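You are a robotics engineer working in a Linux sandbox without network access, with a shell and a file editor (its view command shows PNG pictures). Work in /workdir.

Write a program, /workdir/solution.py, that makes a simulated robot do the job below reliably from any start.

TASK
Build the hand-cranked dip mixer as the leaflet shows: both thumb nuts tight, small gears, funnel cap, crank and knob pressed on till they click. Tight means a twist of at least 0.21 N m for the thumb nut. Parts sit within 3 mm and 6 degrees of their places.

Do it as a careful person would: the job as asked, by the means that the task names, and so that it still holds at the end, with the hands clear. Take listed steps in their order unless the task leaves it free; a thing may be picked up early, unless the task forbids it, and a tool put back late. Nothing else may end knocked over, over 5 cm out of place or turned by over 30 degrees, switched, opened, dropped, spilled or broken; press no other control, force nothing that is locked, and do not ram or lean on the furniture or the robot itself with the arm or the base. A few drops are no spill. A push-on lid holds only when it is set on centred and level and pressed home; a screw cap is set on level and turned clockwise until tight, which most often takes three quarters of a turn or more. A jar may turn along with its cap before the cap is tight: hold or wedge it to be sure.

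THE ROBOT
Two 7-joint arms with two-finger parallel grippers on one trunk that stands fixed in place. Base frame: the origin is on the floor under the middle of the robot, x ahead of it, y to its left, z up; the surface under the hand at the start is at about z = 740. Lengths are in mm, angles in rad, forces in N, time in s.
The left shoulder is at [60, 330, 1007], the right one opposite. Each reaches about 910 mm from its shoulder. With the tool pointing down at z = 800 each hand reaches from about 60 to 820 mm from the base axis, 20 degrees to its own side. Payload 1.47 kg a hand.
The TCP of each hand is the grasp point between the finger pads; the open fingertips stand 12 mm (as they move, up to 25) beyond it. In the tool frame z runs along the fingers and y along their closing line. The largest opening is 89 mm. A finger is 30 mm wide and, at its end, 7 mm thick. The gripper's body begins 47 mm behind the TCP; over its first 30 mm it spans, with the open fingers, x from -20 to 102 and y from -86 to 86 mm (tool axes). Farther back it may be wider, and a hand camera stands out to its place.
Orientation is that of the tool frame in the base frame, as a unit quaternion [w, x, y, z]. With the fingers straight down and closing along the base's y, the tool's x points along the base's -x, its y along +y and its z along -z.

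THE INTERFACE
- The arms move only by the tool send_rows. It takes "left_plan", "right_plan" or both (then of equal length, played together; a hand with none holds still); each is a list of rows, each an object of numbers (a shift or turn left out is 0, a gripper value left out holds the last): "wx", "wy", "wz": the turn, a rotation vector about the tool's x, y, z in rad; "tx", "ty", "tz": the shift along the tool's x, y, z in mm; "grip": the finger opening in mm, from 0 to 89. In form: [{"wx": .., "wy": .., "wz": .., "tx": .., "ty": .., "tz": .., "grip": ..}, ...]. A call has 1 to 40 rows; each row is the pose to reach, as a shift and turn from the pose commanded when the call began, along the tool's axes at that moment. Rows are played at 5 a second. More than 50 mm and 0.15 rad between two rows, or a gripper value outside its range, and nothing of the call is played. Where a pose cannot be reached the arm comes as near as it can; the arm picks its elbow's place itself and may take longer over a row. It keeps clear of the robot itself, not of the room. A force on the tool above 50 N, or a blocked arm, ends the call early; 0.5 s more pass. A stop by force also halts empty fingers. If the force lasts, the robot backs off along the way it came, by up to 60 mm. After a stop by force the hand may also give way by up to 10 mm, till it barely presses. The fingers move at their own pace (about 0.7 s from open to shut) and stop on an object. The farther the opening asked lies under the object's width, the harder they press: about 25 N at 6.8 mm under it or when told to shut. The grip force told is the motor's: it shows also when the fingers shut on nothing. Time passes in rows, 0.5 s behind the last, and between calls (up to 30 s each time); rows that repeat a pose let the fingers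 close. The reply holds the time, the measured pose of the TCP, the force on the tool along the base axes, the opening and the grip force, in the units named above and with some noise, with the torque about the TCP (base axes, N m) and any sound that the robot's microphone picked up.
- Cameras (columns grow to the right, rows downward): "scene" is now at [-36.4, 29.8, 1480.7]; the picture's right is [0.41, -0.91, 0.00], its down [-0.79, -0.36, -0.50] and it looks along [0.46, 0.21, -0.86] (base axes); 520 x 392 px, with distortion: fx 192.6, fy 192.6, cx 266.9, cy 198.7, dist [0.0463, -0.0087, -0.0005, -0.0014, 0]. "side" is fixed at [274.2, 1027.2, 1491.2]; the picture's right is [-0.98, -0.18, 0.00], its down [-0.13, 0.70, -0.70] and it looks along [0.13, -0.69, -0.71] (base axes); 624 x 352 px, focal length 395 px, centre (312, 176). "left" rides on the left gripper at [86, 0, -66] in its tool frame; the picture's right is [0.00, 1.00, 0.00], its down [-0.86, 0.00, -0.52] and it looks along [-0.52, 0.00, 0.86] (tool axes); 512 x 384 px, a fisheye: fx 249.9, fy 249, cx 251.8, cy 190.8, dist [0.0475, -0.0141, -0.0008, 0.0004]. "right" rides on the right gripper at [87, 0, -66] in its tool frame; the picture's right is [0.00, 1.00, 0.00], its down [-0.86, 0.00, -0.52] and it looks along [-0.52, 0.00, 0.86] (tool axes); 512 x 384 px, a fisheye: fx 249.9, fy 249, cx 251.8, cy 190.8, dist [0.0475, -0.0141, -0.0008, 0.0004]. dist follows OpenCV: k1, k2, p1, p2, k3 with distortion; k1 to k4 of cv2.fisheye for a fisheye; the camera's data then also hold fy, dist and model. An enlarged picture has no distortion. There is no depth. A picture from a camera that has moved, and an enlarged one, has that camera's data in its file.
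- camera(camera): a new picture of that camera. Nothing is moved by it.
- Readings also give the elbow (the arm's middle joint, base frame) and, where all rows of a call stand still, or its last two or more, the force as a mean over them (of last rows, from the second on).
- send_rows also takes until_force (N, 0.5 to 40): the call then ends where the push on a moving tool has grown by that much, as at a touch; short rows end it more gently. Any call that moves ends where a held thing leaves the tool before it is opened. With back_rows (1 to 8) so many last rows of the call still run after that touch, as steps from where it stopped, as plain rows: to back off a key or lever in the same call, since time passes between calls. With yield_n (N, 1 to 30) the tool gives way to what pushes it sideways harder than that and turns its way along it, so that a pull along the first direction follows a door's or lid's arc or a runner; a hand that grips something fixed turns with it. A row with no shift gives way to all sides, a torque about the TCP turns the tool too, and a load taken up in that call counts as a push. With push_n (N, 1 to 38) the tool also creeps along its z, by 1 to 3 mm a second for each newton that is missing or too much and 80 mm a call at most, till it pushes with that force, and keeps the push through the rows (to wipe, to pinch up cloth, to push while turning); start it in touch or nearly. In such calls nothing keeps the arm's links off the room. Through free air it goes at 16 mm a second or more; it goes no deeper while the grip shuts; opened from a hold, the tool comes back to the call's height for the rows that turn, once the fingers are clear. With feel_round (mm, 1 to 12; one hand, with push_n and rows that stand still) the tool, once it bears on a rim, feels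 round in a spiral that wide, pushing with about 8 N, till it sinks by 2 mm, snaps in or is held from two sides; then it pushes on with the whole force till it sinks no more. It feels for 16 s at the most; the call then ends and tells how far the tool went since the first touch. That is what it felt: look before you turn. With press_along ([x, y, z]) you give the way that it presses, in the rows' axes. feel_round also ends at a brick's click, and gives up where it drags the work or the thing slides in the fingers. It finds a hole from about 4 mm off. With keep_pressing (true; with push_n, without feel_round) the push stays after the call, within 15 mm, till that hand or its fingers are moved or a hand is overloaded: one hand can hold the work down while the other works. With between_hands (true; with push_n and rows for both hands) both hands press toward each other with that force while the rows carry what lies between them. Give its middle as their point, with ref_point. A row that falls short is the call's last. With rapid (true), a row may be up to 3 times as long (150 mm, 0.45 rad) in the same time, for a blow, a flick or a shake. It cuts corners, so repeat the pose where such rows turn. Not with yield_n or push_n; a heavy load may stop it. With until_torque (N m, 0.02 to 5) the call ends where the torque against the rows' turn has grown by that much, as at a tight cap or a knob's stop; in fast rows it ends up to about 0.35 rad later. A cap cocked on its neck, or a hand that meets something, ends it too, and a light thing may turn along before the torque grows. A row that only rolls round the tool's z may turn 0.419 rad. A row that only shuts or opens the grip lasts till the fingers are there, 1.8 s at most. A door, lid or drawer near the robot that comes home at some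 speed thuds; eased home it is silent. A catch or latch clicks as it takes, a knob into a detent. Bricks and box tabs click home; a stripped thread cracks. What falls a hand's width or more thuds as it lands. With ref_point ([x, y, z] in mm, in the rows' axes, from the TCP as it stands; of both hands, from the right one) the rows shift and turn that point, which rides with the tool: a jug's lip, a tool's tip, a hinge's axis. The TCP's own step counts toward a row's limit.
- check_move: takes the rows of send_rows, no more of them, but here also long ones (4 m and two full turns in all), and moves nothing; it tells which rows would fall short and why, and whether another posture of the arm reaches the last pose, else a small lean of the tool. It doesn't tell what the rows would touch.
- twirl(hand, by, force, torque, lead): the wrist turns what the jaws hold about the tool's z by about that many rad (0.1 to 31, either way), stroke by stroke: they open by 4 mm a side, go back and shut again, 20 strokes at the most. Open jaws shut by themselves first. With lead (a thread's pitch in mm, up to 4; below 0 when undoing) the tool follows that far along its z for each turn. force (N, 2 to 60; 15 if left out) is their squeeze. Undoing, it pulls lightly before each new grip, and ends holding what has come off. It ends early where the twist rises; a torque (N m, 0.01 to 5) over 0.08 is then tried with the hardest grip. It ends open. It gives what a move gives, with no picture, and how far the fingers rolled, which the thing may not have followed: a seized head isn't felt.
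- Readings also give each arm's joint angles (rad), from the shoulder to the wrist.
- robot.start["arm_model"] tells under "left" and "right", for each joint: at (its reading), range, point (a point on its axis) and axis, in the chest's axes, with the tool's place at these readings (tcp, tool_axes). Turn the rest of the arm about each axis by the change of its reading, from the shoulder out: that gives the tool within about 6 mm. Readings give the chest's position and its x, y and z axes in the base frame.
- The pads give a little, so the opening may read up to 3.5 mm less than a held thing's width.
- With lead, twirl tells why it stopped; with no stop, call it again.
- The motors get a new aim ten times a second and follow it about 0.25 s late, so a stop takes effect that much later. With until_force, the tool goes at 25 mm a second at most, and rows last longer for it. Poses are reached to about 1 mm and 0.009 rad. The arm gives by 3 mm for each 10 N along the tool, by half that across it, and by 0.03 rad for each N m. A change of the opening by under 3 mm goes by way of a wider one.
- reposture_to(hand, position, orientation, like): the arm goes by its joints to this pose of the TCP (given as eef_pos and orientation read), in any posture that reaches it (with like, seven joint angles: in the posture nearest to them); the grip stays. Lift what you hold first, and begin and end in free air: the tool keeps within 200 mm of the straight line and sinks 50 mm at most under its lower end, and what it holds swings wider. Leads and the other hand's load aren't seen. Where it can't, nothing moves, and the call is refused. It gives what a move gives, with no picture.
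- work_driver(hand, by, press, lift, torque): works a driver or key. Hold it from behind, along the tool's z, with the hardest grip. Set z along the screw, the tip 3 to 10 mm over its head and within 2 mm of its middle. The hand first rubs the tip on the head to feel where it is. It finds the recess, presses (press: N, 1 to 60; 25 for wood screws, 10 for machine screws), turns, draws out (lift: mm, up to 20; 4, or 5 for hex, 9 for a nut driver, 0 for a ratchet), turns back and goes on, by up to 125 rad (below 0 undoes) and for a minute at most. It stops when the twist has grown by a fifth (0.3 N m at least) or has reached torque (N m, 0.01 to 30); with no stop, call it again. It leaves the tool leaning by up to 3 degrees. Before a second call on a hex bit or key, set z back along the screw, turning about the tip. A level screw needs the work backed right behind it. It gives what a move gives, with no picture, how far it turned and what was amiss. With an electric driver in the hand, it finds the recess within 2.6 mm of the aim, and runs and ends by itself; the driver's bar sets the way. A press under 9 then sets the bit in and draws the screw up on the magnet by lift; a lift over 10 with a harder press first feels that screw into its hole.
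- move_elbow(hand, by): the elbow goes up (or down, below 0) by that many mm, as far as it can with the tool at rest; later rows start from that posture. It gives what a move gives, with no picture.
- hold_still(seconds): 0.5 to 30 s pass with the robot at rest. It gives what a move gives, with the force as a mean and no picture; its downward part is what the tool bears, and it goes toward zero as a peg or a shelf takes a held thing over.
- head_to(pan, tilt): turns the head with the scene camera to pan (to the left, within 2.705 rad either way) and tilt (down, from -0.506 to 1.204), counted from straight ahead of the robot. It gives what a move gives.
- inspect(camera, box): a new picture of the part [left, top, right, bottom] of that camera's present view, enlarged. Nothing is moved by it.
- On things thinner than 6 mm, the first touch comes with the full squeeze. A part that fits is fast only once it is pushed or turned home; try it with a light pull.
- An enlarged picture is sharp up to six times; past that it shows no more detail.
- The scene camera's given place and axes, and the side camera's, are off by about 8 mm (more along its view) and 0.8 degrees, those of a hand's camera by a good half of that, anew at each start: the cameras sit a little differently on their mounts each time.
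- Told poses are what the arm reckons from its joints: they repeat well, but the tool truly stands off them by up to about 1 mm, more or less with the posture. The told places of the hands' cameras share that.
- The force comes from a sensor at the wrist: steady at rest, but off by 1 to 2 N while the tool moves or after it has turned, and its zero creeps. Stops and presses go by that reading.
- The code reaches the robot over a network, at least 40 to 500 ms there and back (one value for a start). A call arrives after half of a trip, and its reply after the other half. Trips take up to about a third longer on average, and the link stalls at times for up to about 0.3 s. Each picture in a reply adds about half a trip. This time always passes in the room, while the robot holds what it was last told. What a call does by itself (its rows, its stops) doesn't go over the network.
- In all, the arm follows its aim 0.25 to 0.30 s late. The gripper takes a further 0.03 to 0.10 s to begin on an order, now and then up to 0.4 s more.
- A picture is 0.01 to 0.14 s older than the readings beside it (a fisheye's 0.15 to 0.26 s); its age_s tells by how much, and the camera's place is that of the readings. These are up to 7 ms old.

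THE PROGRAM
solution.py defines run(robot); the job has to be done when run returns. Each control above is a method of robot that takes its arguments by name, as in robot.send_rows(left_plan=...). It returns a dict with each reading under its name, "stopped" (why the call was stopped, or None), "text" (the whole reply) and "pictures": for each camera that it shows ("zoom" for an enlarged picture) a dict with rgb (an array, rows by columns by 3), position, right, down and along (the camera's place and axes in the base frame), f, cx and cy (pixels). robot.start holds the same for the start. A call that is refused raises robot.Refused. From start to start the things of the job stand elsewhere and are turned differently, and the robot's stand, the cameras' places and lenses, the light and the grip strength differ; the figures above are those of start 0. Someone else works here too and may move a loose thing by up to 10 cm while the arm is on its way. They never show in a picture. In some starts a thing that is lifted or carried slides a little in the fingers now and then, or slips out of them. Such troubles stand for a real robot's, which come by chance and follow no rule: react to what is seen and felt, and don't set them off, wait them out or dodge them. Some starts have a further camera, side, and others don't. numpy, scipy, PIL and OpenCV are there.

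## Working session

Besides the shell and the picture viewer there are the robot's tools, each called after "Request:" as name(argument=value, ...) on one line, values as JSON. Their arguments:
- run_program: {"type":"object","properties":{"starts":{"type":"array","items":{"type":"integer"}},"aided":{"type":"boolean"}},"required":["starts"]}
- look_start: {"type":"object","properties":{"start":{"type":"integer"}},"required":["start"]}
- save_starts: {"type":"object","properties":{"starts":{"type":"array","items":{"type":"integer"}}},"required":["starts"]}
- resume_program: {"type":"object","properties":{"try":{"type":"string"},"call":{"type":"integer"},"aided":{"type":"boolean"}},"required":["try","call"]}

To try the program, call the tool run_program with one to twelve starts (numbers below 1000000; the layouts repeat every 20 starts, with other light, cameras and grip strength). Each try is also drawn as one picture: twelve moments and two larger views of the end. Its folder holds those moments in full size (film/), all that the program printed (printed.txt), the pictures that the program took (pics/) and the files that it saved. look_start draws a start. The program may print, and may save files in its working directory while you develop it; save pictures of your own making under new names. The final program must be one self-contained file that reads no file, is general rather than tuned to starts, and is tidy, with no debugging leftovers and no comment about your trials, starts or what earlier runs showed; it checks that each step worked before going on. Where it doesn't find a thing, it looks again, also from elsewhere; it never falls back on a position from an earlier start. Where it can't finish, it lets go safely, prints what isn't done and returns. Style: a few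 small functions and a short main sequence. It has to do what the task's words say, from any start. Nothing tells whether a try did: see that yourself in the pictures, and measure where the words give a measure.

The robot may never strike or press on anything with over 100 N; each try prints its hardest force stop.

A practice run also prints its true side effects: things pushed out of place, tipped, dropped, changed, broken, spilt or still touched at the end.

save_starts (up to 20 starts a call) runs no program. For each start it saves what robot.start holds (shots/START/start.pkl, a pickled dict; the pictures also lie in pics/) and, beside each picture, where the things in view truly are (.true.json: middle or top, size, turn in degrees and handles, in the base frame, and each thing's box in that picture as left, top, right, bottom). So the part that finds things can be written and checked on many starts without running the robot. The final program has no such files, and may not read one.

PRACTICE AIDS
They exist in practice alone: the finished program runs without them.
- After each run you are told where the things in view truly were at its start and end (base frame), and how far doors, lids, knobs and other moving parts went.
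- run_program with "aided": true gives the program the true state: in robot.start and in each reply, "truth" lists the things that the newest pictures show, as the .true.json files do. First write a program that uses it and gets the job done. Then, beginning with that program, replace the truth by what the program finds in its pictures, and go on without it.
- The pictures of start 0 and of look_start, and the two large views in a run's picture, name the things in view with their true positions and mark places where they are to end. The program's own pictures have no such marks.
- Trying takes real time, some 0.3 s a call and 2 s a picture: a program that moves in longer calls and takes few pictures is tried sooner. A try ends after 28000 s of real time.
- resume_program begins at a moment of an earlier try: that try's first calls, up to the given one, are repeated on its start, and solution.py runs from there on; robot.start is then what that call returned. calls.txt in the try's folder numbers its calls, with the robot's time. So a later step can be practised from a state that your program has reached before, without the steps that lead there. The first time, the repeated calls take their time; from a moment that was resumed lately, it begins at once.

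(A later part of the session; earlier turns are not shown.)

```bash
cd /workdir; cat src/g_scene.py src/h_plan.py
```

```text
# ---------------------------------------------------------------- what stands where

# The things to look for: their colour, and the heights above the table at which they may rest.
LEVELS = (0, 10, 14)
FIXTURES = dict(base=('green', [0]), leaflet=('pale', [4]), rack=('wood', [0]), board=('wood', [0]), rails=('wood', [0]),
                tray=('slate', [0]), ice_pack=('blue', [0]))
LARGE_PARTS = dict(deck=('green', LEVELS), cover=('glass', LEVELS), bowl=('pale', LEVELS), ring=('red', LEVELS))
SMALL_PARTS = dict(drive_gear=('orange', LEVELS), funnel=('pale', (0, 10, 40)), whisk=('metal', (0, 6.5, 10)),
                   knob=('red', LEVELS), cap=('red', LEVELS), washer=('black', (0, 10, 19)), sleeve=('black', LEVELS),
                   nut=('black', LEVELS), crank=('metal', LEVELS), small_gear=('pale', LEVELS))
AREA, SHOULDER = np.array([(140, -560), (830, 720)]), np.array([60, 330])


def attitudes(kind, fallen):
    """Tilts and yaws to try for a thing as it usually stands, or also as it may have fallen."""
    if kind == 'leaflet':
        return [(1.047, 0, 0)], np.arange(-0.6, 0.6, 0.03) - np.pi / 2
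    if kind in FIXTURES:
        return [(0, 0, 0)], circle(120)
    if SHAPES[kind].round:
        tilts = [(0, y, 0) for y in (0, 0.25, 0.5, 0.75, 1.05, 1.35, 1.48, 1.6, 2.08, np.pi)]
        return tilts[:1 if not fallen else 8 if kind in ('whisk', *REVERSIBLE) else 10], circle(60 if kind == 'whisk' else 30)
    tilts = [(0, 0, 0), (0, 0.22, 0), (0, -0.2, 0), (0.2, 0, 0), (-0.2, 0, 0), (0, 0.45, 0), (1.57, 0, 0), (-1.57, 0, 0),
             (np.pi, 0, 0), (3.1, 0, -0.45)]
    return tilts[:(10 if fallen else 2) if kind == 'crank' else (5 if fallen else 1)], circle(60)


def rivals(kind, T):
    """The poses that look like T from afar."""
    turns = dict(cover=(0, np.pi), deck=(0, np.pi), nut=(0, 0.175, -0.175)).get(kind, [0])
    return [T @ turned(np.eye(4), turn * Z, SHAPES[kind].centre) for turn in turns]


class Thing:
    """step is the leaflet's step that has built it in."""

    def __init__(self, kind, T):
        self.kind, self.shape, self.T, self.step = kind, SHAPES[kind], T, None

    @property
    def centre(self):
        return apply(self.T, self.shape.centre)

    @property
    def points(self):
        return apply(self.T, self.shape.skin)

    @property
    def loose(self):
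        return self.step is None and self.kind not in FIXTURES

    def overlaps(self, other):
        """Whether a good part of this thing would be inside the other, or behind the leaflet."""
        if np.linalg.norm(self.centre - other.centre) > self.shape.radius + other.shape.radius:
            return False
        local, up = apply(inv(other.T), self.points[::3]), 3 * other.T[2, :3]
        if other.kind == 'leaflet':
            return np.mean((np.abs(local[:, 0]) < 200) & (local[:, 1] > 0) & (local[:, 2] < 6)) > 0.2
        near = other.shape.tree.query(local, distance_upper_bound=3)[0] < 3
        return near.mean() > 0.65 or min(other.shape.contains(local + shift).mean() for shift in (up, -up)) > 0.1

    def lies_on(self, other):
        mine, theirs = self.points, other.points
        distance, index = cKDTree(theirs[:, :2]).query(mine[:, :2], distance_upper_bound=3)
        over = distance < 3
        return over.sum() > 5 and np.mean(mine[over, 2] - theirs[index[over], 2]) > 2


class Group:
    """Things that move as one, as one shape whose frame is the robot's."""

    def __init__(self, things):
        self.things, self.centre = things, things[0].centre

    def outline(self, eye):
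        lines = [(thing.shape.outline(apply(inv(thing.T), eye)), thing.T) for thing in self.things]
        lines = np.vstack([np.c_[apply(T, own[:, :3]), own[:, 3:] @ T[:3, :3].T] for own, T in lines])
        return lines[unhidden(lines[:, :3], eye, [(thing.shape, thing.T) for thing in self.things if thing.kind != 'cover'])]


class Scene:
    """The things that stand on the table or on one another; what the arms carry is not among them."""

    def __init__(self, arms):
        self.arms, self.things, self.phantoms, self.table = arms, [], [], None

    def of(self, kind):
        return [thing for thing in self.things if thing.kind == kind]

    def missing(self, kind):
        known = self.things + [arm.load for arm in self.arms if arm.load]
        return max(1, sum(step.kind == kind for step in STEPS)) - sum(thing.kind == kind for thing in known)

    def forget(self, thing):
        """Drops a thing that a close look did not find; its like will be doubted in that place."""
        self.things.remove(thing)
        self.phantoms.append(thing)

    def on_top_of(self, thing):
        return [other for other in self.things if other.loose and other is not thing and other.lies_on(thing)]

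    @property
    def mixer(self):
        return self.of('base') + [thing for thing in self.things if thing.step]

    def seat(self, step):
        """Where the step's part belongs, going by the part that it is set onto."""
        frame = self.of('base')[0].T
        seat = frame @ pose(step.place)
        mates = [thing for thing in self.mixer if thing.kind == step.mate]
        mate = min(mates, key=lambda thing: gap(thing.T, seat)[0])
        seat[:3, 3] = apply(mate.T, np.subtract(step.place, mate.step.place if mate.step else 0))
        return seat, mate

    def outlook(self, kind):
        """The seat of the next part of this kind, and what will be standing fast by the time its turn comes."""
        standing, done = [thing for thing in self.things if not thing.loose], [thing.step for thing in self.things]
        for step in (step for step in STEPS if step not in done):
            seat = self.of('base')[0].T @ pose(step.place)
            if step.kind == kind:
                return seat, standing
            standing.append(Thing(step.kind, seat))

    def blockers(self, point, radius, *but):
        """The opaque things that may hide something within radius of the point."""
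        return [(thing.shape, thing.T) for thing in self.things if thing not in but and thing.kind != 'cover'
                and np.linalg.norm(thing.centre - point) < radius + thing.shape.radius + 60]

    def adjust(self, thing, views, tries, reaches, frame=None):
        """Gives the thing the best of the fits (first pose, spread, bonus), and tells how well that suits the views."""
        for view in views:
            view.blockers = self.blockers(thing.centre, thing.shape.radius, thing)
        fits = [(*fit(thing.shape, T, views, spread, reaches, frame), bonus) for T, spread, bonus in tries]
        thing.T, match, _ = max(fits, key=lambda entry: entry[1] + entry[2])
        return match

    def measure(self, thing, views):
        """Fits a thing that rests somewhere to close views; if it seems about upright, it most likely is."""
        spread, reaches, first, centre = [3, 3, 3, 0.12, 0.12, 0.08], [7, 3.5, 1.5], thing.T, thing.centre
        match = self.adjust(thing, views, [(T, spread, 0) for T in rivals(thing.kind, first)], reaches)
        if match < 0.5 and thing.shape.radius < 60:
            tipped = [turned(first, by * pose(turn=yaw * Z)[:3, 0], centre) for by in (0.35, 0.75) for yaw in circle(8)]
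            match = self.adjust(thing, views, [(thing.T, spread, 0.05), *((T, spread, 0) for T in tipped)], reaches)
        axis = thing.T[:3, 2]
        if abs(axis[2]) > 0.99:
            upright = turned(thing.T, np.cross(axis, Z * np.sign(axis[2])), thing.centre)
            match = self.adjust(thing, views, [(upright, [1, 1, 1, 0.001, 0.001, 0.03], 0.03), (thing.T, [0.3] * 3 + [0.01] * 3, 0)], [2.5, 1.5])
        return match

    def adjust_mixer(self, views, point, shifts=(np.eye(4),), turn=0.01):
        """Fits all that is built so far to the views as one, about the point, starting from the best of the shifts."""
        for view in views:
            view.blockers = self.blockers(point, 100, *self.mixer)
        fits = [fit(Group(self.mixer), shift, views, [2, 2, 0.5, 0.001, 0.001, turn], [8, 4, 1.5], pose(apply(shift, point)))
                for shift in shifts]
        shift, match = max(fits, key=lambda entry: entry[1])
        for thing in self.mixer:
            thing.T = shift @ thing.T
        return match

    def follow_mixer(self, chart):
        """Finds the mixer again if the chart shows that it has been moved."""
        base, = self.of('base')
        views = [view for view in chart.views if view.shows(base.points[::50]).mean() > 0.8][:6]
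        if len(views) > 1 and self.adjust_mixer(views, base.centre, turn=0.03) < 0.3:
            guesses = chart.candidates(base.shape, 'green', *attitudes('base', False), [0])[:6]
            poses = [T @ pose(turn=np.pi * Z * (T[:3, 0] @ base.T[:3, 0] < 0)) for T, _ in guesses]
            self.adjust_mixer(views, base.centre, [np.eye(4), *(T @ inv(base.T) for T in poses)], 0.05)

    def refit(self, thing, views):
        """Fits the thing to those wide views that show it; tells how well it suits them, or None."""
        blockers, edges = self.blockers(thing.centre, thing.shape.radius, thing), apply(thing.T, thing.shape.edges[::9, :3])
        for view in views:
            view.blockers = blockers
        views = [view for view in views if view.shows(edges).mean() > 0.25]
        if len(views) < 2:
            return None
        spread = [3, 3, 0.1, 0.001, 0.001, 0.03] if thing.kind in FIXTURES else [3, 3, 4, 0.1, 0.1, 0.08]
        match = self.adjust(thing, views, [(thing.T, spread, 0)], [8, 4, 2])
        thing.T = raised(thing.T, max(0, TABLE - thing.points[:, 2].min()) * thing.loose)
        return match

    def has_room_for(self, thing):
        return thing.kind in FIXTURES or not any(thing.overlaps(other) or other.loose and other.overlaps(thing) for other in self.things)

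    def sightings(self, kinds, chart, fallen):
        """(worth, thing) wherever the chart may show a missing thing of these kinds, as it usually stands or also fallen."""
        for kind in filter(self.missing, kinds):
            colour, heights = kinds[kind]
            guesses = chart.candidates(SHAPES[kind], colour, *attitudes(kind, fallen), heights)
            guesses = ((thing, score) for T, score in guesses if self.has_room_for(thing := Thing(kind, T)))
            for thing, score in itertools.islice(guesses, 10 if fallen or kind == 'rails' else 5):
                match = self.refit(thing, chart.views) or 0
                doubts = sum(other.kind == kind and gap(other.T, thing.T)[0] < 25 for other in self.phantoms)
                if match > (0.2 if kind in FIXTURES else 0.28):
                    yield score * match * 0.4 ** doubts * (4 if kind == 'rails' else 1), thing

    def accept(self, sightings, least):
        for worth, thing in sorted(sightings, key=lambda entry: -entry[0]):
            if worth > least and self.missing(thing.kind) and self.has_room_for(thing):
                self.things.append(thing)

    def update(self, views, area):
        """Forgets the loose things that the views no longer show in their places, and looks for all that is missing."""
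        chart, seen = Map(views, *area), []
        if self.things:
            self.follow_mixer(chart)
        else:
            self.accept(self.sightings(FIXTURES, chart, False), 0.03)
        for thing in [thing for thing in self.things if thing.loose]:
            match = self.refit(thing, views)
            if match is not None and match < 0.35:
                self.things.remove(thing)
        for kinds in (LARGE_PARTS, SMALL_PARTS):
            seen += self.sightings(kinds, chart, False)
            self.accept(seen, 0.13)
        for thing in self.things:
            chart.ignore(thing.shape, thing.T)
        for kinds in (LARGE_PARTS, SMALL_PARTS):
            seen += self.sightings(kinds, chart, True)
        self.accept(seen, 0.02)
        if self.table is None:
            self.table = Delaunay(np.vstack([thing.points[::40, :2] for thing in self.things if thing.kind not in ('tray', 'ice_pack')]))

    def floor_plan(self, things):
        """For each cell of a 4 mm grid: how far it is from the things, and how far inside the known table."""
        grid = np.moveaxis(np.mgrid[AREA[0, 0]:AREA[1, 0]:4, AREA[0, 1]:AREA[1, 1]:4], 0, -1)
        free = cKDTree(np.vstack([thing.points[:, :2] for thing in things])).query(grid, distance_upper_bound=6)[0] > 4
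        return [4 * ndimage.distance_transform_edt(cells) for cells in (free, self.table.find_simplex(grid) >= 0)]

    def free_places(self, thing, lying=False):
        """Poses on the bare table, for plates also on the rails, best first: near the left arm and, if lying, head on its side."""
        plate = thing.kind in ('deck', 'cover')
        room, inside = self.floor_plan(other for other in self.things if other is not thing and not (plate and other.kind == 'rails'))
        cells = lambda xy: tuple(np.clip(np.rint((xy - AREA[0]) / 4).astype(int), 0, np.array(room.shape) - 1).T)
        spots = np.mgrid[220:680:10, -250:600:10].reshape(2, -1).T
        reach = np.linalg.norm(spots - SHOULDER, axis=1)
        spots = spots[(inside[cells(spots)] > 30) & (reach > 260 + 140 * lying) & (reach < 660)]
        away = lambda other: np.linalg.norm(spots - other.centre[:2], axis=1)
        handy = 0.4 * np.minimum(away(self.of('base')[0]), 190) - 0.03 * away(thing) + 5 * CHANCE.random(len(spots))
        tilt, places = pose(turn=lying * np.copysign(np.pi / 2, thing.T[2, 1]) * X) @ pose(-thing.shape.centre), []
        for yaw in [0] if thing.shape.round and not lying else circle(24):
            T = pose((TABLE + 14 * plate - apply(tilt, thing.shape.skin)[:, 2].min()) * Z, yaw * Z) @ tilt
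            footprint = cells(spots[:, None] + apply(T, thing.shape.sparse)[:, :2])
            margin = room[footprint].min(0)
            worth = np.minimum(margin, 50) + handy + 200 * np.mean(inside[footprint] > 0, axis=0) + 15 * unit(SHOULDER - spots) @ T[:2, 2]
            places += [(worth[k], pose([*spots[k], 0]) @ T) for k in np.argsort(-worth * (margin > 5))[:40] if margin[k] > 5]
        chosen = []
        for _, T in sorted(places, key=lambda place: -place[0]):
            if all(np.any(np.greater(gap(T, other), (60, 0.7))) for other in chosen):
                chosen.append(T)
        return chosen[:6 if thing.shape.round and not lying else 20]


# ---------------------------------------------------------------- grips and ways

SPARE = 6
Grip = collections.namedtuple('Grip', 'cost T width tilt')
Plan = collections.namedtuple('Plan', 'cost arm grip take give')


class Room:
    """The table and the things that a hand and its load have to keep clear of."""

    def __init__(self, things):
        points = np.vstack([np.zeros(3), *(thing.points for thing in things)])
        self.points, self.tree = points[np.argsort(points[:, 2])], cKDTree(points)

    def clearance(self, T, boxes, load=()):
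        lowest = T[2, 3] + (boxes * [T[2, 0], -abs(T[2, 1]), T[2, 2]]).min(1).sum(1).min()
        free = min(lowest - TABLE + 2, hand_distance(T, boxes, self.points[self.points[:, 2].searchsorted(lowest - 30):]))
        if len(load):
            load = apply(T, load)
            free = min(free, self.tree.query(load, distance_upper_bound=30)[0].min(), load[:, 2].min() - TABLE)
        return free

    def clearance_of(self, arm, T):
        """The clearance of the hand at T as it is now, with what it holds."""
        load = apply(arm.held, arm.load.shape.sparse) if arm.load else ()
        return self.clearance(T, hand_boxes(arm.width), load)

    def backed(self, arm, T, way):
        """T, shifted along the way until the hand and its load are well clear of everything."""
        poses = [pose(way * by) @ T for by in range(20, 140, 5)]
        return next((T for T in poses if self.clearance_of(arm, T) > 12), poses[-1])


@functools.cache
def grips(kind):
    """The poses of the tool in the part's frame in which the pads hold it well, best first."""
    found, slants = [], [(0, 0), (20, 0), (35, 0), (50, 0), (50, 4), (65, 7), (65, 4), (90, 8), (90, 4), (120, 6), (140, 4)]
    slants = [(np.radians(tilt), sink) for degrees, sink in slants for tilt in {degrees, -degrees}]
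    for hold, (tilt, sink), rise, inset in itertools.product(HOLDS[kind], slants, (0, 1, 3.5, 8, 14), (15, 6)):
        height, tip = hold.low + rise + inset * abs(np.sin(tilt)), tip_of(hold.width)
        on_pad = pose(turn=tilt * Y) @ pose((np.sign(tilt) * (15 - inset), 0, sink - tip))
        line = apply(inv(on_pad), np.outer(height - np.arange(hold.low, hold.high, 0.25), Z))
        depths = tip - line[(np.abs(line[:, 0]) < 15) & (line[:, 2] < tip - 0.3), 2]
        for spin in hold.spins if len(depths) > 17 and (tilt or inset == 15) else ():
            T = pose((*hold.at, height), hold.lean * X) @ pose(turn=spin * Z) @ DOWN @ on_pad
            cost = 3 * abs(tilt) + (tilt < 0) + (inset < 15) + 40 / len(depths) + 0.4 * max(8 - depths.max(), 0) + abs(np.sin(2 * spin))
            if all(hand_distance(T @ pose(-back * Z), hand_boxes(hold.width + 2, SPARE), SHAPES[kind].skin) > 0 for back in (0, 15)):
                found.append(Grip(cost, T, hold.width, tilt))
    return sorted(found, key=lambda grip: grip.cost)


def alike(kind, T):
    """The poses in which a part stands just as it does in T."""
    flips = [np.eye(4), pose(SHAPES[kind].high[2] * Z, np.pi * X)][:1 + (kind in REVERSIBLE)]
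    return [T @ flip @ pose(turn=yaw * Z) for flip in flips for yaw in SHAPES[kind].turns]


def handiest(arms, grip, poses, room, limit, whim=0):
    """For each arm that can use the grip on a part in one of the poses: the least cost under limit, and that pose."""
    boxes, options, best = hand_boxes(grip.width, SPARE), [], {}
    for T in poses:
        tool = T @ grip.T
        lean = angle(tool[:3, 2], -Z)
        near = [arm for arm in arms if np.linalg.norm(tool[:3, 3] - 247 * tool[:3, 2] - arm.points[0]) < 740]
        cost = lean + 4 * abs(tool[2, 1]) + 3 * max(-tool[2, 0], 0) + whim * CHANCE.random()
        if near and lean < 1.16 and cost < limit and (free := room.clearance(tool, boxes)) > 0.8:
            options.append((cost, free, T, tool, near))
    for cost, free, T, tool, near in sorted(options, key=lambda option: option[0] + 6 / option[1]):
        near = [arm for arm in near if cost + 6 / free < best.get(arm, [limit])[0]]
        for arm in near:
            postures = [arm.solve(tool), arm.solve(raised(tool, 80)), arm.solve(tool @ pose(-60 * Z))]
            if any(joints is None for joints in postures) or np.ptp(postures, axis=0).max() > 1:
                continue
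            for way, by in itertools.product([Z, -tool[:3, 2]][:1 + (tool[2, 2] > -0.99)], (15, 35, 60)):
                free = min(free, room.clearance(pose(way * by) @ tool, boxes))
            total = cost + 6 / max(free, 0.01) + 0.15 * abs(postures[0][6]) + 2 * max(1.1 - postures[1][3], 0)
            if free > 0.8 and total < best.get(arm, [limit])[0]:
                best[arm] = total, T
    return best


def choose(arms, thing, seats, room, steepest=np.pi, whim=0):
    """The best arm and grip to take the thing with and give it one of the seats, or None."""
    best, limit, takes = None, 25, alike(thing.kind, thing.T)
    gives = [T for seat in seats for T in alike(thing.kind, raised(seat, 2))]
    for grip in grips(thing.kind):
        cost = grip.cost + whim * CHANCE.random()
        if abs(grip.tilt) <= steepest and (take := handiest(arms, grip, takes, room, limit - cost - 0.3, whim)):
            cheapest = min(option[0] for option in take.values())
            for arm, (more, give) in handiest(take, grip, gives, room, limit - cost - cheapest, whim).items():
                if cost + take[arm][0] + more < limit:
                    limit = cost + take[arm][0] + more
                    best = Plan(limit, arm, grip, take[arm][1], give)
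    return best


def route(arm, goal, room):
    """Postures that lead the hand to the goal by the joints, as low as is clear."""
    def lifted(T, level, pull):
        inward = unit((arm.points[0] - T[:3, 3]) * [1, 1, 0])
        options = (arm.solve(pose(inward * (pull + more) + (level - T[2, 3]) * Z) @ T) for more in (0, 30, -30, 60, 100, 150, 220))
        return list(itertools.islice((joints for joints in options if joints is not None), int(T[2, 3] < level - 15)))

    def ease(stops):
        """The least share that the route keeps of the clearance it should have."""
        poses = [arm.chain(joints)[0] for a, b in zip(stops, stops[1:])
                 for joints in np.linspace(a, b, 3 + int(np.abs((b - a) * [24, 24, 24, 24, 12, 12, 5]).max()))]
        away = lambda T: min(np.dot(gap(T, end), [1, 100]) for end in (arm.tool, goal))
        return min(room.clearance_of(arm, T) / min(22, 6 + away(T) / 5) for T in poses[1:])

    end, routes = arm.solve(goal), []
    if end is None:
        raise Trouble('out of reach')
    for pull, level in itertools.product((0, 100), (0, 860, 900, 950, 1000, 1050, 1100, 1170)[2 * (gap(arm.tool, goal)[0] > 220):]):
        stops = [arm.joints, *lifted(arm.tool, level, pull), *lifted(goal, level, pull), end]
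        routes.append((ease(stops), stops))
        if routes[-1][0] > 1:
            break
    best, stops = max(routes, key=lambda option: option[0])
    if best < 0.3:
        raise Trouble('no clear way')
    return [joints for a, b in zip(stops, stops[1:]) for joints in np.linspace(a, b, 2 + int(np.abs(b - a)[:6].max()))[1:]]


def viewpoints(arm, tool, points, blockers, room, whim):
    """Two poses round the tool's from which the hand's camera sees the points well."""
    options, middle = [], points.mean(0)
    for back, side, away, rise in itertools.product((-50, 0, 50), (-130, -80, -40, 40, 80, 130), (50, 90), (0, 50, 100)):
        T = raised(tool @ pose((back, side, -away)), rise)
        eye = apply(T, CAMERA)
        seen = unit(points - eye) @ T[:3, :3] @ SIGHT > 0.72
        seen[seen] = unhidden(points[seen], eye, arm.riders(T) + blockers)
        worth = (seen.mean() + 0.01) / np.linalg.norm(eye - middle) ** 0.7 / (1 + (angle(eye - middle, Z) - 0.6) ** 2)
        options.append((worth * (1 + whim * CHANCE.random()), T, eye - middle))
    chosen = []
    for _, T, ray in sorted(options, key=lambda option: -option[0]):
        if all(angle(ray, other) > 0.4 for _, other in chosen) and room.clearance_of(arm, T) > 15 and arm.solve(T) is not None:
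            chosen.append((T, ray))
            if len(chosen) == 2:
                return sorted((T for T, _ in chosen), key=lambda T: gap(T, arm.tool)[0])
    raise Trouble('no place to look from')
```

```bash
cd /workdir; cat src/i_work.py
```

```text
# ---------------------------------------------------------------- the job

TIGHT, PITCH = 0.28, 1.25


def report(trouble):
    print(trouble)


def ways_to_rest(thing):
    """Whether the thing may be put down standing (False) or lying (True), in the order to try."""
    return [True] if thing.kind == 'whisk' else [False] if thing.T[2, 2] > 0.5 else [False, True]


def steepest_grip(kind):
    """How far the hand may lean from the part's axis while it builds the part in."""
    return 0 if kind == 'nut' else 0.4 if kind in CLICKING else np.pi


class Builder:
    """focus is the place last worked at, upset whether that work went wrong, and whim how much chance has a say in plans."""

    def __init__(self, robot):
        self.arms = [Arm(robot, 'left'), Arm(robot, 'right')]
        self.scene, self.focus, self.whim, self.upset = Scene(self.arms), None, 0, False

    def room(self, *but):
        return Room(thing for thing in self.scene.things if thing not in but)

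    def go(self, arm, goal):
        stops = route(arm, goal, self.room())
        for joints in stops:
            reply = arm.jump(goal if joints is stops[-1] else arm.chain(joints)[0], joints)
            if reply['stopped']:
                raise Trouble(reply['stopped'])

    def park(self, arm):
        place = np.array([330, 500 * np.sign(arm.points[0][1]), 1060])
        if np.linalg.norm(arm.tool[:3, 3] - place) > 30:
            self.go(arm, arm.nearest(pose(place, yaw * Z) @ DOWN for yaw in circle(12)))

    def travel(self, arm, goal):
        """Takes the hand to the goal, with the other one out of the way."""
        self.park(self.arms[arm.side == 'left'])
        self.go(arm, goal)

    # -------- looking

    def glances(self, spots):
        """Wide pictures from high above the table: from each (x, y) towards each (x, y), the fingers out of view."""
        views = []
        for eye, target in spots:
            eye, target, arm = np.r_[eye, 1120.0], np.r_[target, TABLE], self.arms[int(np.mean([eye[1], target[1]]) < 0)]
            goal = arm.nearest(pose(eye, np.cross(-Z, unit(target - eye))) @ pose(turn=yaw * Z) @ DOWN
                               @ pose(turn=0.245 * Y) @ pose(-CAMERA) for yaw in circle(12))
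            if goal is not None:
                self.travel(arm, goal)
                if arm.width < 80 and not arm.load:
                    arm.grip(89)
                views.append(arm.look(target, 0.455 * np.linalg.norm(target - eye)))
        return views

    def sweep(self):
        rows = ((270, 250), (380, 380), (490, 530), (600, 680))
        return self.glances(((x, y), (ahead, y)) for k, y in enumerate((-360, -220, -80, 60, 200, 340, 480, 620))
                            for x, ahead in rows[::(-1) ** k])

    def scan(self, point):
        """Looks afresh at what is round the point."""
        middle = np.clip(point[:2], (310, -350), (560, 600))
        views = self.glances((middle + shift, point[:2]) for shift in np.array([(-1, -1), (1, -1), (0, 0), (1, 1), (-1, 1)]) * 65)
        self.scene.update(views, (point[:2] - 170, point[:2] + 170))

    def calibrate(self, arm, T):
        """Corrects the pose of the hand's camera from pictures of the base all round; tells whether they agreed."""
        middle, shape = T[:3, 3] + 60 * Z, SHAPES['base']
        out = unit((middle - arm.points[0]) * [1, 1, 0])
        stations = [(150, -2.1), (150, 0), (150, 2.1), (240, 2.1), (240, 0), (240, -2.1)]
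        for lean in (0, 0.2, 0.4, 0.6):
            goals = [pose(middle, lean * np.cross(out, Z)) @ pose(turn=(np.arctan2(-out[1], -out[0]) + yaw) * Z) @ DOWN
                     @ pose(-distance * Z) for distance, yaw in stations]
            if all(arm.solve(goal) is not None for goal in goals):
                break
        views = []
        for goal in goals:
            self.travel(arm, goal)
            views.append(arm.look(middle - 30 * Z, 115))
        arm.mount[:] = np.eye(4)
        T, _ = fit(shape, T, views, [6, 6, 0.3, 0.001, 0.001, 0.04, 3, 3, 5, 0.006, 0.006, 0.006], [16, 10, 5, 2], T)
        return all(fit(shape, T, [view], [0.2] * 3 + [0.001] * 3, [2])[1] > 0.35 for view in views)

    def get_bearings(self):
        """Looks over the whole table, calibrates both cameras on the base, and finds the things."""
        views = self.sweep()
        guesses = Map(views, (250, -150), (750, 400)).candidates(SHAPES['base'], 'green', *attitudes('base', False), range(-10, 11, 5))
        if not guesses:
            raise Trouble('the base is not in sight')
        T = raised(guesses[0][0], TABLE - guesses[0][0][2, 3])
        self.scene.things = [Thing('base', T)]
        if not all(self.calibrate(arm, T) for arm in self.arms):
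            raise Trouble('the pictures of the base do not agree')
        self.scene = Scene(self.arms)
        self.scene.update(views, AREA)
        if self.scene.missing('base'):
            raise Trouble('the base is not in sight')
        base, = self.scene.of('base')
        base.T = base.T @ pose(turn=np.pi * Z * (base.T[0, 1] < 0))

    def close_views(self, arm, tool, thing, point, radius):
        """Two pictures, from near the tool's pose, of what the thing shows within radius of the point."""
        lines = apply(thing.T, thing.shape.outline(apply(inv(thing.T), apply(tool, CAMERA - 70 * Z)))[:, :3])
        lines = lines[np.argsort(np.linalg.norm(lines - point, axis=1))]
        lines = lines[:max(20, np.sum(np.linalg.norm(lines - point, axis=1) < radius))]
        blockers, views, self.focus = self.scene.blockers(point, radius, thing), [], thing.centre
        for goal in viewpoints(arm, tool, CHANCE.permutation(lines)[:60], blockers, self.room(), self.whim):
            self.travel(arm, goal)
            views.append(arm.look(point, radius))
        return views

    def examine(self, arm, tool, thing):
        """Measures the thing's pose from close by; tells how well it suits the pictures."""
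        return self.scene.measure(thing, self.close_views(arm, tool, thing, thing.centre, thing.shape.radius + 12))

    def examine_load(self, arm):
        """Measures how the thing sits in the fingers: much as before or, if that suits the picture badly, swung round."""
        thing, view = arm.load, arm.look(arm.load.centre, arm.load.shape.radius + 12, loaded=False)
        frame, first, still = arm.tool @ pose(15 * Z), thing.T, [0.6, 0.6, 0.3, 0.002, 0.002, 0.03]
        best_of = lambda *tries: self.scene.adjust(thing, [view], tries, [8, 3.5, 1.2], frame)
        match = best_of((first, still, 0.04), (first, [1.5, 0.6, 1.5, 0.01, 0.03, 0.03], 0))
        if match < 0.75 * arm.match:
            swung = (turned(first, swing * frame[:3, 1], frame[:3, 3]) for swing in (-0.25, -0.1, 0, 0.1, 0.25))
            match = best_of((thing.T, still, 0.1), *((T, [3, 0.6, 3, 0.02, 0.12, 0.03], 0) for T in swung))
        arm.held, arm.match = inv(arm.tool) @ thing.T, match
        if match < 0.25:
            raise Trouble(f'the {thing.kind} is not in the fingers as it should be')

    # -------- taking and giving

    def fetch(self, thing, seats, steepest=np.pi):
        """Picks the thing up in a way that suits one of the seats, and returns the arm; None if there is no way."""
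        plan = choose(self.arms, thing, seats, self.room(thing), steepest, self.whim)
        if plan:
            plan.arm.grip(plan.grip.width + 2 * SPARE)
            if self.examine(plan.arm, plan.take @ plan.grip.T, thing) < 0.3:
                self.scene.forget(thing)
                raise Trouble(f'the {thing.kind} is not where it was')
            plan = choose([plan.arm], thing, seats, self.room(thing), steepest, self.whim)
        if plan:
            self.take(plan.arm, plan.take @ plan.grip.T, plan.grip, thing)
            return plan.arm

    def take(self, arm, tool, grip, thing):
        arm.grip(grip.width + 2 * SPARE)
        self.travel(arm, self.room().backed(arm, tool, -tool[:3, 2]))
        view, before = arm.look(thing.centre, thing.shape.radius + 12), thing.centre
        match = self.scene.adjust(thing, [view], [(thing.T, [0.6, 0.6, 0.2, 0.002, 0.002, 0.002], 0)], [4, 2])
        if match < 0.25 or np.linalg.norm(thing.centre - before) > 3.5:
            raise Trouble(f'the {thing.kind} is no longer where it was')
        tool = pose((thing.centre - before) * [1, 1, 0]) @ tool
        arm.move(tool @ pose(-6 * Z), step=5, until_force=5)
        if gap(arm.tool, tool)[0] < 8:
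            arm.move(tool, step=2, until_force=4)
        if gap(arm.tool, tool)[0] > 2.5:
            raise Trouble(f'the fingers met something on their way to the {thing.kind}')
        arm.grip(0)
        if not max(grip.width - 4.5, 0.5) < arm.width < grip.width + 2.5:
            raise Trouble(f'the fingers did not close on the {thing.kind}')
        off = (inv(tool) @ arm.tool)[:3, 3] * [1, 0, 1]
        if thing.kind == 'nut' and thing.centre[2] > TABLE + 120:
            self.unscrew(arm)
        arm.load, arm.held, arm.gripped, arm.match = thing, pose(-off) @ inv(grip.T), arm.width, 0.6
        self.scene.things.remove(thing)
        self.lift(arm)
        self.examine_load(arm)

    def lift(self, arm):
        arm.move(self.room().backed(arm, arm.tool, Z), step=6, until_force=20)

    def aim(self, arm, seats):
        """The pose, at one of the seats, that the load is best given as it is held now; None if there is none."""
        poses = [T for seat in seats for T in alike(arm.load.kind, raised(seat, 2))]
        option = handiest([arm], Grip(0, inv(arm.held), arm.width, 0), poses, self.room(), 40, self.whim)
        return raised(option[arm][1], -2) if option else None

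    def lower(self, arm, seat, force):
        """Brings the load over the seat and lowers it till it bears."""
        self.travel(arm, self.room().backed(arm, seat @ inv(arm.held), Z))
        self.examine_load(arm)
        goal = seat @ inv(arm.held)
        for _ in range(2):
            arm.move(raised(goal, arm.tool[2, 3] - goal[2, 3]))
        arm.move(raised(goal, -17), step=2, until_force=force)

    def give_up(self, arm):
        if arm.load:
            self.scene.things.append(arm.load)
            arm.load = None

    def release(self, arm):
        """Opens the fingers and draws them back from what they are round."""
        self.give_up(arm)
        if arm.squeezing:
            arm.grip(arm.width + 2 * SPARE)
        if self.room().clearance_of(arm, arm.tool) < 20:
            arm.move(self.room().backed(arm, arm.tool, -arm.tool[:3, 2]), step=8)

    def set_down(self, arm, places=()):
        """Puts the load on one of the places, or else on any free one, and looks how it has come to rest."""
        thing = arm.load
        choices = itertools.chain([places], (self.scene.free_places(thing, lying) for lying in ways_to_rest(thing)))
        seat = next((T for places in choices if (T := self.aim(arm, places)) is not None), None)
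        if seat is None:
            arm.move(raised(arm.tool, TABLE - arm.tool[2, 3]), step=4, until_force=3)
        else:
            self.lower(arm, seat, 3)
        self.release(arm)
        self.scan(thing.centre)

    def leads_on(self, thing):
        """Whether the thing, when its turn comes, can be taken from where it is to its seat or, if fallen, stood up."""
        seat, standing = self.scene.outlook(thing.kind)
        upright = self.scene.free_places(thing) if len(ways_to_rest(thing)) > 1 else []
        return any(seats and choose(self.arms, thing, seats, Room(standing), steepest)
                   for seats, steepest in (([seat], steepest_grip(thing.kind)), (upright, np.pi)))

    def set_aside(self, thing):
        """Moves the thing, or else what lies on it, to a free place from which the work can go on."""
        if above := self.scene.on_top_of(thing):
            return self.set_aside(max(above, key=lambda other: other.centre[2]))
        was, room = thing.centre, self.room(thing)
        for lying in ways_to_rest(thing):
            places = self.scene.free_places(thing, lying)
            good = (T for T in places if choose(self.arms, thing, [T], room) and self.leads_on(Thing(thing.kind, T)))
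            places = list(itertools.islice(good, 3)) or places
            if arm := self.fetch(thing, places):
                self.set_down(arm, places)
                return self.scan(was)
        raise Trouble(f'the {thing.kind} cannot be taken')

    # -------- building

    def clear_site(self):
        """Sets aside the small parts that the growing mixer would put out of reach."""
        base, = self.scene.of('base')
        for kind in SMALL_PARTS:
            for thing in self.scene.of(kind):
                if np.linalg.norm(thing.centre - base.centre) < 200 and not self.leads_on(thing):
                    self.set_aside(thing)

    def find(self, step):
        """A loose part for the step, first one that is in its seat's way; the deck is moved if it may hide one."""
        loose = lambda kind: [thing for thing in self.scene.of(kind) if thing.loose]
        if not loose(step.kind):
            self.scene.update(self.sweep(), AREA)
        if not loose(step.kind) and loose('deck'):
            self.set_aside(*loose('deck'))
        if not loose(step.kind):
            raise Trouble(f'no {step.kind} is in sight')
        seat = self.scene.seat(step)[0]
        return min(loose(step.kind), key=lambda thing: (gap(thing.T, seat)[0] > 60,
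                                                        len(self.scene.on_top_of(thing)) + self.whim * CHANCE.random()))

    def fetch_for(self, step):
        """Takes a part for the step in hand, after putting it or others down elsewhere as far as that is needed."""
        for _ in range(5):
            thing = self.find(step)
            if not self.scene.on_top_of(thing) and (arm := self.fetch(thing, [self.scene.seat(step)[0]], steepest_grip(step.kind))):
                return arm
            self.set_aside(thing)
        raise Trouble(f'the {step.kind} cannot be taken in a way that suits')

    def find_seat(self, arm, step):
        """Measures the mixer from close by, and returns the pose that the load is to be given on it."""
        seat, mate = self.scene.seat(step)
        given = self.aim(arm, [seat])
        if given is None or angle(arm.held[:3, 2] * np.sign(arm.held[2, 2]), Z) > steepest_grip(step.kind) + 0.06:
            raise Trouble(f'the {step.kind} cannot be built in as it is held')
        radius = arm.load.shape.radius
        point = seat[:3, 3] + step.entry * Z * (radius < 60)
        views = self.close_views(arm, given @ inv(arm.held), mate, point, max(35, 1.1 * radius))
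        if self.scene.adjust_mixer(views, point) < 0.25:
            raise Trouble('the mixer is not where it was')
        play = [0.6, 0.6, 0.3, 0.001, 0.001, 0.02 if mate.kind == 'crank' else 0.002]
        self.scene.adjust(mate, views, [(mate.T, play, 0)], [2.5, 1.2], pose(point))
        return self.scene.seat(step)[0] @ inv(seat) @ given

    def insert(self, arm, step, seat):
        """Lowers the load onto its seat, feeling for the way in; tells whether it got there, or onto its thread."""
        short = lambda: arm.load.T[2, 3] - seat[2, 3] - (8.5 if step.kind == 'nut' else 0)
        arm.heard = ''
        self.lower(arm, seat, 5)
        if step.kind in CLICKING and short() < 7:
            return self.press(arm)
        for twist in (0, 0.07, -0.14)[:1 + 2 * (step.kind == 'drive_gear')]:
            if short() > 3:
                goal = turned(arm.tool, twist * Z, seat[:3, 3])
                arm.move(goal, wait=1, push_n=8, press_along=(-arm.tool[2, :3]).tolist(), **({} if twist else {'feel_round': 3}))
                arm.move(raised(arm.tool, -short() - 3), step=2, until_force=5)
        return short() < 7 and self.press(arm) if step.kind in CLICKING else short() < min(5, 0.7 * step.entry)

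    def press(self, arm):
        """Presses the load down, harder and harder, till it clicks; tells whether it did."""
        for force in (8, 12, 18, 26, 34):
            if 'snap' not in arm.heard:
                arm.move(raised(arm.tool, -20), step=1.5, until_force=force)
        return 'snap' in arm.heard

    def tighten(self, arm):
        """Runs the nut in the fingers down its post; tells whether it took the full twist."""
        self.give_up(arm)
        return any('torque asked for' in arm.do('twirl', hand=arm.side, by=24, force=20, torque=TIGHT, lead=PITCH)['text']
                   for _ in range(3))

    def unscrew(self, arm):
        for _ in range(3):
            arm.do('twirl', hand=arm.side, by=-24, force=30, lead=-PITCH)
            if arm.squeezing:
                return
        raise Trouble('the nut does not come off')

    def build_in(self, step):
        """One step of the leaflet: fetches the part, brings it home, and looks whether it has stayed there."""
        arm = self.fetch_for(step)
        thing = arm.load
        for _ in range(3):
            seat = self.find_seat(arm, step)
            if self.insert(arm, step, seat):
                break
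            self.lift(arm)
        else:
            raise Trouble(f'the {step.kind} does not go home')
        tool, tight = arm.tool, step.kind != 'nut' or self.tighten(arm)
        self.release(arm)
        thing.T = seat = self.scene.seat(step)[0]
        seen = self.examine(arm, tool, thing) > 0.25
        there = np.linalg.norm(thing.centre - apply(seat, thing.shape.centre)) < 3 and angle(thing.T[:3, 2], Z) < 0.1
        if not (seen and there and tight or step.kind in CLICKING):
            raise Trouble(f'the {step.kind} does not sit as it should')
        thing.T, thing.step = thing.T if seen else seat, step

    # -------- when something goes wrong

    def recover(self):
        """Frees the hands, looks afresh at where the work was, and puts down what is still held."""
        for arm in self.arms:
            if arm.load:
                arm.grip(0)
                self.lift(arm)
            else:
                self.focus = arm.tool[:3, 3] if arm.squeezing else self.focus
                self.release(arm)
        if self.focus is not None:
            self.scan(self.focus)
        for arm in self.arms:
            if arm.load:
                self.set_down(arm)

    def persist(self, action, *arguments, tries=12):
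        """Tries the action again and again, each time a little differently; tells whether it worked."""
        for attempt in range(tries):
            self.whim = np.clip(0.5 * (attempt - 1), 0, 2)
            try:
                if self.upset:
                    self.recover()
                action(*arguments)
                self.upset = False
                return True
            except Exception as trouble:
                self.upset = True
                report(trouble)
        return False

    def stand_clear(self):
        for arm in self.arms:
            self.park(arm)


def run(robot):
    builder, to_do = Builder(robot), list(STEPS)
    if builder.persist(builder.get_bearings, tries=3):
        builder.persist(builder.clear_site, tries=6)
        while to_do and builder.persist(builder.build_in, to_do[0]):
            del to_do[0]
    builder.persist(builder.stand_clear, tries=3)
    print('Not built in: ' + ', '.join(step.kind for step in to_do) if to_do else 'The mixer is built.')
```

```bash
cd /workdir; cat dev/t_fall.py; cat dev/lib.py; cat dev/t_scene.py; cat dev/t_plan.py; cat dev/ed.py; cat dev/lg.sh; cat dev/resume.sh; cat dev/scanview.py; nproc; free -g
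```

```text
# python3 dev/t_fall.py RUN:CALL:STATE:kind:x:y  -> candidates for a missing kind on a saved scan
exec(open('/workdir/dev/lib.py').read())
def scanviews(run,call):
    vs=unpack(pickle.load(open(glob.glob(f'/workdir/runs/{run}*/scan{int(call):04d}.pkl')[0],'rb')));M={}
    for v in vs: v.mount=M.setdefault(v.mount.tobytes(),v.mount)
    return vs
def scene_at(run,call):
    f=max((f for f in glob.glob(f'/workdir/runs/{run}*/state*.pkl') if int(f[:-4].split('_')[-1])<=int(call)),key=lambda f:int(f[:-4].split('_')[-1]));s=pickle.load(open(f,'rb'));sc=Scene([])
    for k,T,n in s['things']:
        t=Thing(k,T);t.step=None if n is None else STEPS[n];sc.things.append(t)
    sc.table=Delaunay(s['table']);return sc
if __name__=='__main__':
  for a in sys.argv[1:]:
    run,call,kind,x,y=a.split(':');P=np.array([float(x),float(y)]);vs=scanviews(run,call);sc=scene_at(run,call)
    while sc.missing(kind)<1 or any(np.linalg.norm(t.centre[:2]-P)<15 for t in sc.of(kind)): sc.things.remove(max((t for t in sc.of(kind) if t.loose),key=lambda t:abs(t.T[2,2])<.9))
    ch=Map(vs,*(AREA if len(vs)>9 else (P-170,P+170)))
    for t in sc.things: ch.ignore(t.shape,t.T)
    g=[(t,s) for T,s in ch.candidates(SHAPES[kind],PARTS[kind][0],*attitudes(kind,True),PARTS[kind][1]) if sc.has_room_for(t:=Thing(kind,T))]
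    print(a,len(vs))
    for i,(t,s) in enumerate(g):
        near=np.linalg.norm(t.centre[:2]-P)<15
        if i<4 or near:
            b=round(np.degrees(angle(t.T[:3,2],Z)));m=sc.refit(t,vs) or 0;print('  ',i,'*' if near else ' ',t.centre.round(),b,round(np.degrees(angle(t.T[:3,2],Z))),'score %.3f m %.2f'%(s,m))
import glob,pickle,sys,time
for f in sorted(glob.glob('/workdir/src/*.py')): exec(compile(open(f).read(),f,'exec'))
np.set_printoptions(precision=2,suppress=True,linewidth=200)
cv2.setNumThreads(1)
NAMES={'bowl ring':'ring','dip bowl':'bowl','drive gear':'drive_gear','feed funnel':'funnel','gear cover':'cover','gear deck':'deck','mixer base':'base','mixer whisk':'whisk','small gear':'small_gear','spacer sleeve':'sleeve','thrust washer':'washer','thumb nut':'nut'}
def draw(v,shape,T,im=None,s=1,col=(0,255,255)):
    im=cv2.resize(v.rgb,None,fx=s,fy=s,interpolation=cv2.INTER_CUBIC) if im is None else im
    L=shape.outline(apply(inv(T),v.T[:3,3]));p=apply(T,L[:,:3]);p=p[v.shows(p)]
    for u in (v.pixels(p)+.5)*s-.5: cv2.circle(im,(u*16).astype(int).tolist(),12,col,-1,cv2.LINE_AA,4)
    return im
def survey(s):
    FM=pickle.load(open('/workdir/dev/mounts.pkl','rb'))
    return [View(p,FM[s,p['hand']]) for p in pickle.load(open(f'/workdir/dev/S/{s}.pkl','rb')) if p['tag']=='survey']
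def grid(ims,n,sz=None,f='/workdir/dev/o.png'):
    ims=[cv2.resize(i,(sz,sz),interpolation=cv2.INTER_AREA) for i in ims] if sz else list(ims)
    while len(ims)%n: ims.append(ims[0]*0)
    cv2.imwrite(f,np.vstack([np.hstack(ims[i:i+n]) for i in range(0,len(ims),n)])[...,::-1])
TRUTH=pickle.load(open('/workdir/dev/truth.pkl','rb'))
def load(s):
    f=sorted(glob.glob(f'/workdir/runs/*_start{s}/P.pkl'))[-1];M={'left':np.eye(4),'right':np.eye(4)};out={'survey':[],'cal':[]}
    for p in pickle.load(open(f,'rb')):
        fin=pose([0,p['w']/2,tip_of(p['w'])]);v=View(p,apply(p['tool'],CAMERA),M[p['hand']],[(FINGER,p['tool']@pose(turn=t*Z)@fin) for t in(0,np.pi)]);v.hand=p['hand'];out[p['tag']].append(v)
    return out['survey'],out['cal'],M
def calibrated(s):
    S,C,M=load(s);b=[t for t in TRUTH[s%20] if t['name']=='mixer base'][0]
    for h in M:
        T=pose([*b['centre'][:2],TABLE],np.radians(b['yaw'])*Z)
        fit(SHAPES['base'],T,[v for v in C if v.hand==h],[6,6,.3,.001,.001,.04,3,3,5,.006,.006,.006],[16,10,5,2],frame=T)
    return S,C,M
def truth(s,kind): return [t for t in TRUTH[s%20] if NAMES.get(t['name'])==kind]
def ortho(S,z=750,lo=(140,-450),hi=(860,720),s=1.5):
    x,y=np.meshgrid(np.arange(hi[0],lo[0],-1/s),np.arange(hi[1],lo[1],-1/s),indexing='ij');P=np.dstack([x,y,0*x+z])
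    best=np.full(x.shape,1e9);im=np.zeros((*x.shape,3),np.uint8)
    for v in S:
        px=v.pixels(P);ok=((px>2)&(px<509)).all(2);d=np.hypot(x-v.T[0,3],y-v.T[1,3]);u=ok&(d<best)
        im[u]=cv2.remap(v.rgb,px,None,cv2.INTER_LINEAR)[u];best[u]=d[u]
    for X_ in range(200,900,100): cv2.putText(im,str(X_),(0,int((hi[0]-X_)*s)),0,.5,(0,0,255))
    for Y_ in range(-400,800,100): cv2.putText(im,str(Y_),(int((hi[1]-Y_)*s),12),0,.5,(0,0,255))
    return im
STARTS=[40,21,22,43,24,25,46,27,28,29,30,31,32,33,34,35,36,37,38,39]
def close12(tag):
    P=pickle.load(open('/workdir/dev/close12.pkl','rb'));M,D=pickle.load(open('/workdir/dev/d12.pkl','rb'))[:2]
    vs=[View(p,M[p['hand']].copy()) for p in P if p['tag']==tag][:3];return vs,[d[1] for d in D.values() if d[0]==tag][0]
def unpack(vs):
    out=[]
    for told,mount,f,mid,jpg,bl in vs:
        v=View.__new__(View);v.told,v.mount,v.f,v.middle,v.rgb,v.noise=told,mount,f,mid,cv2.imdecode(jpg,1),{}
        v.riders=[(FINGER if k=='finger' else SHAPES[k],P) for k,P in bl];v.blockers=[];out.append(v)
    return out
def loadfit(run,n):
    k,T,T2,spread,reaches,frame,vs,grp=pickle.load(open(glob.glob(f'/workdir/runs/{run}*/fit{n:03d}.pkl')[0],'rb'))
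    return k,T,T2,spread,reaches,frame,unpack(vs),grp
PARTS={**LARGE_PARTS,**SMALL_PARTS}
exec(open('/workdir/dev/lib.py').read())
_a=Scene.accept
def accept(self,seen,least):
    _a(self,seen,least);self.W={id(t):w for w,t in seen}
Scene.accept=accept
for s in map(int,sys.argv[1:]):
    S,C,M=calibrated(s);t=time.time();sc=Scene([]);sc.update(S,AREA);bad=[]
    old=[Thing(*x) for x in pickle.load(open(f'/workdir/dev/sc{s%20}.pkl','rb'))]
    for k in PARTS:
        if sc.missing(k): bad.append('missing '+k)
        for tr in truth(s,k) or [dict(centre=o.centre,tilt=round(np.degrees(angle(o.T[:3,2],Z)))) for o in old if o.kind==k]:
            if not sc.of(k): continue
            th=min(sc.of(k),key=lambda x:np.linalg.norm(x.centre-tr['centre']));e=np.linalg.norm(th.centre-tr['centre']);tl=np.degrees(angle(th.T[:3,2],Z))
            if e>5 or abs(tl-tr['tilt'])>10: bad.append(f"{k} e{e:.0f} tilt {tl:.0f}/{tr['tilt']}")
    print(s,round(time.time()-t),[k for k in FIXTURES if sc.missing(k)],bad,'weak',[(x.kind,round(float(sc.W[id(x)]),2)) for x in sc.things if x.loose and sc.W[id(x)]<.1],flush=True)
    pickle.dump([(t.kind,t.T) for t in sc.things],open(f'/workdir/dev/sc{s%20}.pkl','wb'))
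exec(open('/workdir/dev/lib.py').read())
class R:
    Refused=Exception
def setup(l):
    r=R();r.start=pickle.load(open(f'/workdir/shots/{l}/start.pkl','rb'));b=Builder(r)
    b.scene.things=[Thing(*t) for t in pickle.load(open(f'/workdir/dev/sc{l}.pkl','rb'))]
    b.scene.table=Delaunay(np.vstack([t.points[::40,:2] for t in b.scene.things]))
    for t in b.scene.things: t.T=raised(t.T,max(0,TABLE-t.points[:,2].min())*t.loose)
    base,=b.scene.of('base');base.T=base.T@pose(turn=np.pi*Z*(base.T[0,1]<0));return b
def show(p): return p and f'{p.arm.side[0].upper()}{np.degrees(p.grip.tilt):.0f}:{p.cost:.0f}'
def dry(b,out):
    def fetch(thing,seats,steepest=np.pi):
        p=choose(b.arms,thing,seats,b.room(thing),steepest);out.append(f'{thing.kind[:6]}{">" if seats and seats[0][2,3]<TABLE+1 or len(seats)!=1 else " "}{show(p)}')
        if p: thing.T=raised(p.give,-2);b.last=thing;return p.arm
    b.fetch=fetch;b.set_down=lambda arm,p=():out.append(f'[{b.last.centre.round().astype(int).tolist()}]');b.scan=lambda p:None;b.sweep=lambda:1/0
if __name__=='__main__':
  for l in map(int,sys.argv[1:]):
    b=setup(l);sc=b.scene;out=[];t0=time.time();dry(b,out)
    try:
        b.clear_site()
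        for st in STEPS:
            if sc.missing(st.kind): out.append('MISSING '+st.kind);sc.things.append(Thing(st.kind,sc.seat(st)[0]));sc.things[-1].step=st;continue
            b.fetch_for(st);b.last.step=st
    except Trouble as t: out.append('TROUBLE '+str(t))
    print(l,'%.0fs'%(time.time()-t0),' '.join(out),flush=True)
def sub(p,a,b):
    p='/workdir/'+p;s=open(p).read();assert s.count(a)>=1,(p,a);open(p,'w').write(s.replace(a,b,1))
#!/bin/bash
# compact log: dev/lg.sh RUN [from-step] [to-step]
awk -v a="${2:--1}" -v b="${3:-99}" 'BEGIN{s=-1} /==== STEP/{s=$5} s>=a && s<=b' /workdir/runs/$1*/log.txt | grep -v "{'grip'" | sed -E "s/stopped in row ([0-9]+) \((left|right) hand\): the force on the tool changed by as.*/STOP\1/; s/send_rows //; s/'//g; s/ +/ /g; s/\[ /[/g; s/ \]/]/g; s/until_force/uf/; s/ g [0-9.]+//; s/ t[0-9]+\]/]/" | cut -c1-${W:-200}
#!/bin/bash
# usage: dev/resume.sh runs/NNN_startK/stateNN_CALL.pkl [extra.py] : builds solution.py with that state embedded
cd /workdir; python3 - "$1" > /tmp/resume.py <<'P'
import sys,pickle,zlib,base64,re
s=pickle.load(open(sys.argv[1],'rb'));s['call']=int(re.findall(r'_(\d+)\.pkl',sys.argv[1])[0])
print('RESUME=%r'%base64.b64encode(zlib.compress(pickle.dumps(s))).decode())
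P
shift; dev/build.sh dev/x_debug.py /tmp/resume.py "$@"
# python3 dev/scanview.py RUN:CALL ... -> views of scans
exec(open('/workdir/dev/lib.py').read())
ims=[]
for a in sys.argv[1:]:
    r,c,*k=a.split(':');vs=unpack(pickle.load(open(glob.glob(f'/workdir/runs/{r}*/scan{int(c):04d}.pkl')[0],'rb')))
    ims+=[vs[int(i)].rgb for i in k] if k else [v.rgb for v in vs[:4]]
grid(ims,4,400)
2
               total        used        free      shared  buff/cache   available
Mem:               3           0           3           0           0           3
Swap:              0           0           0
```

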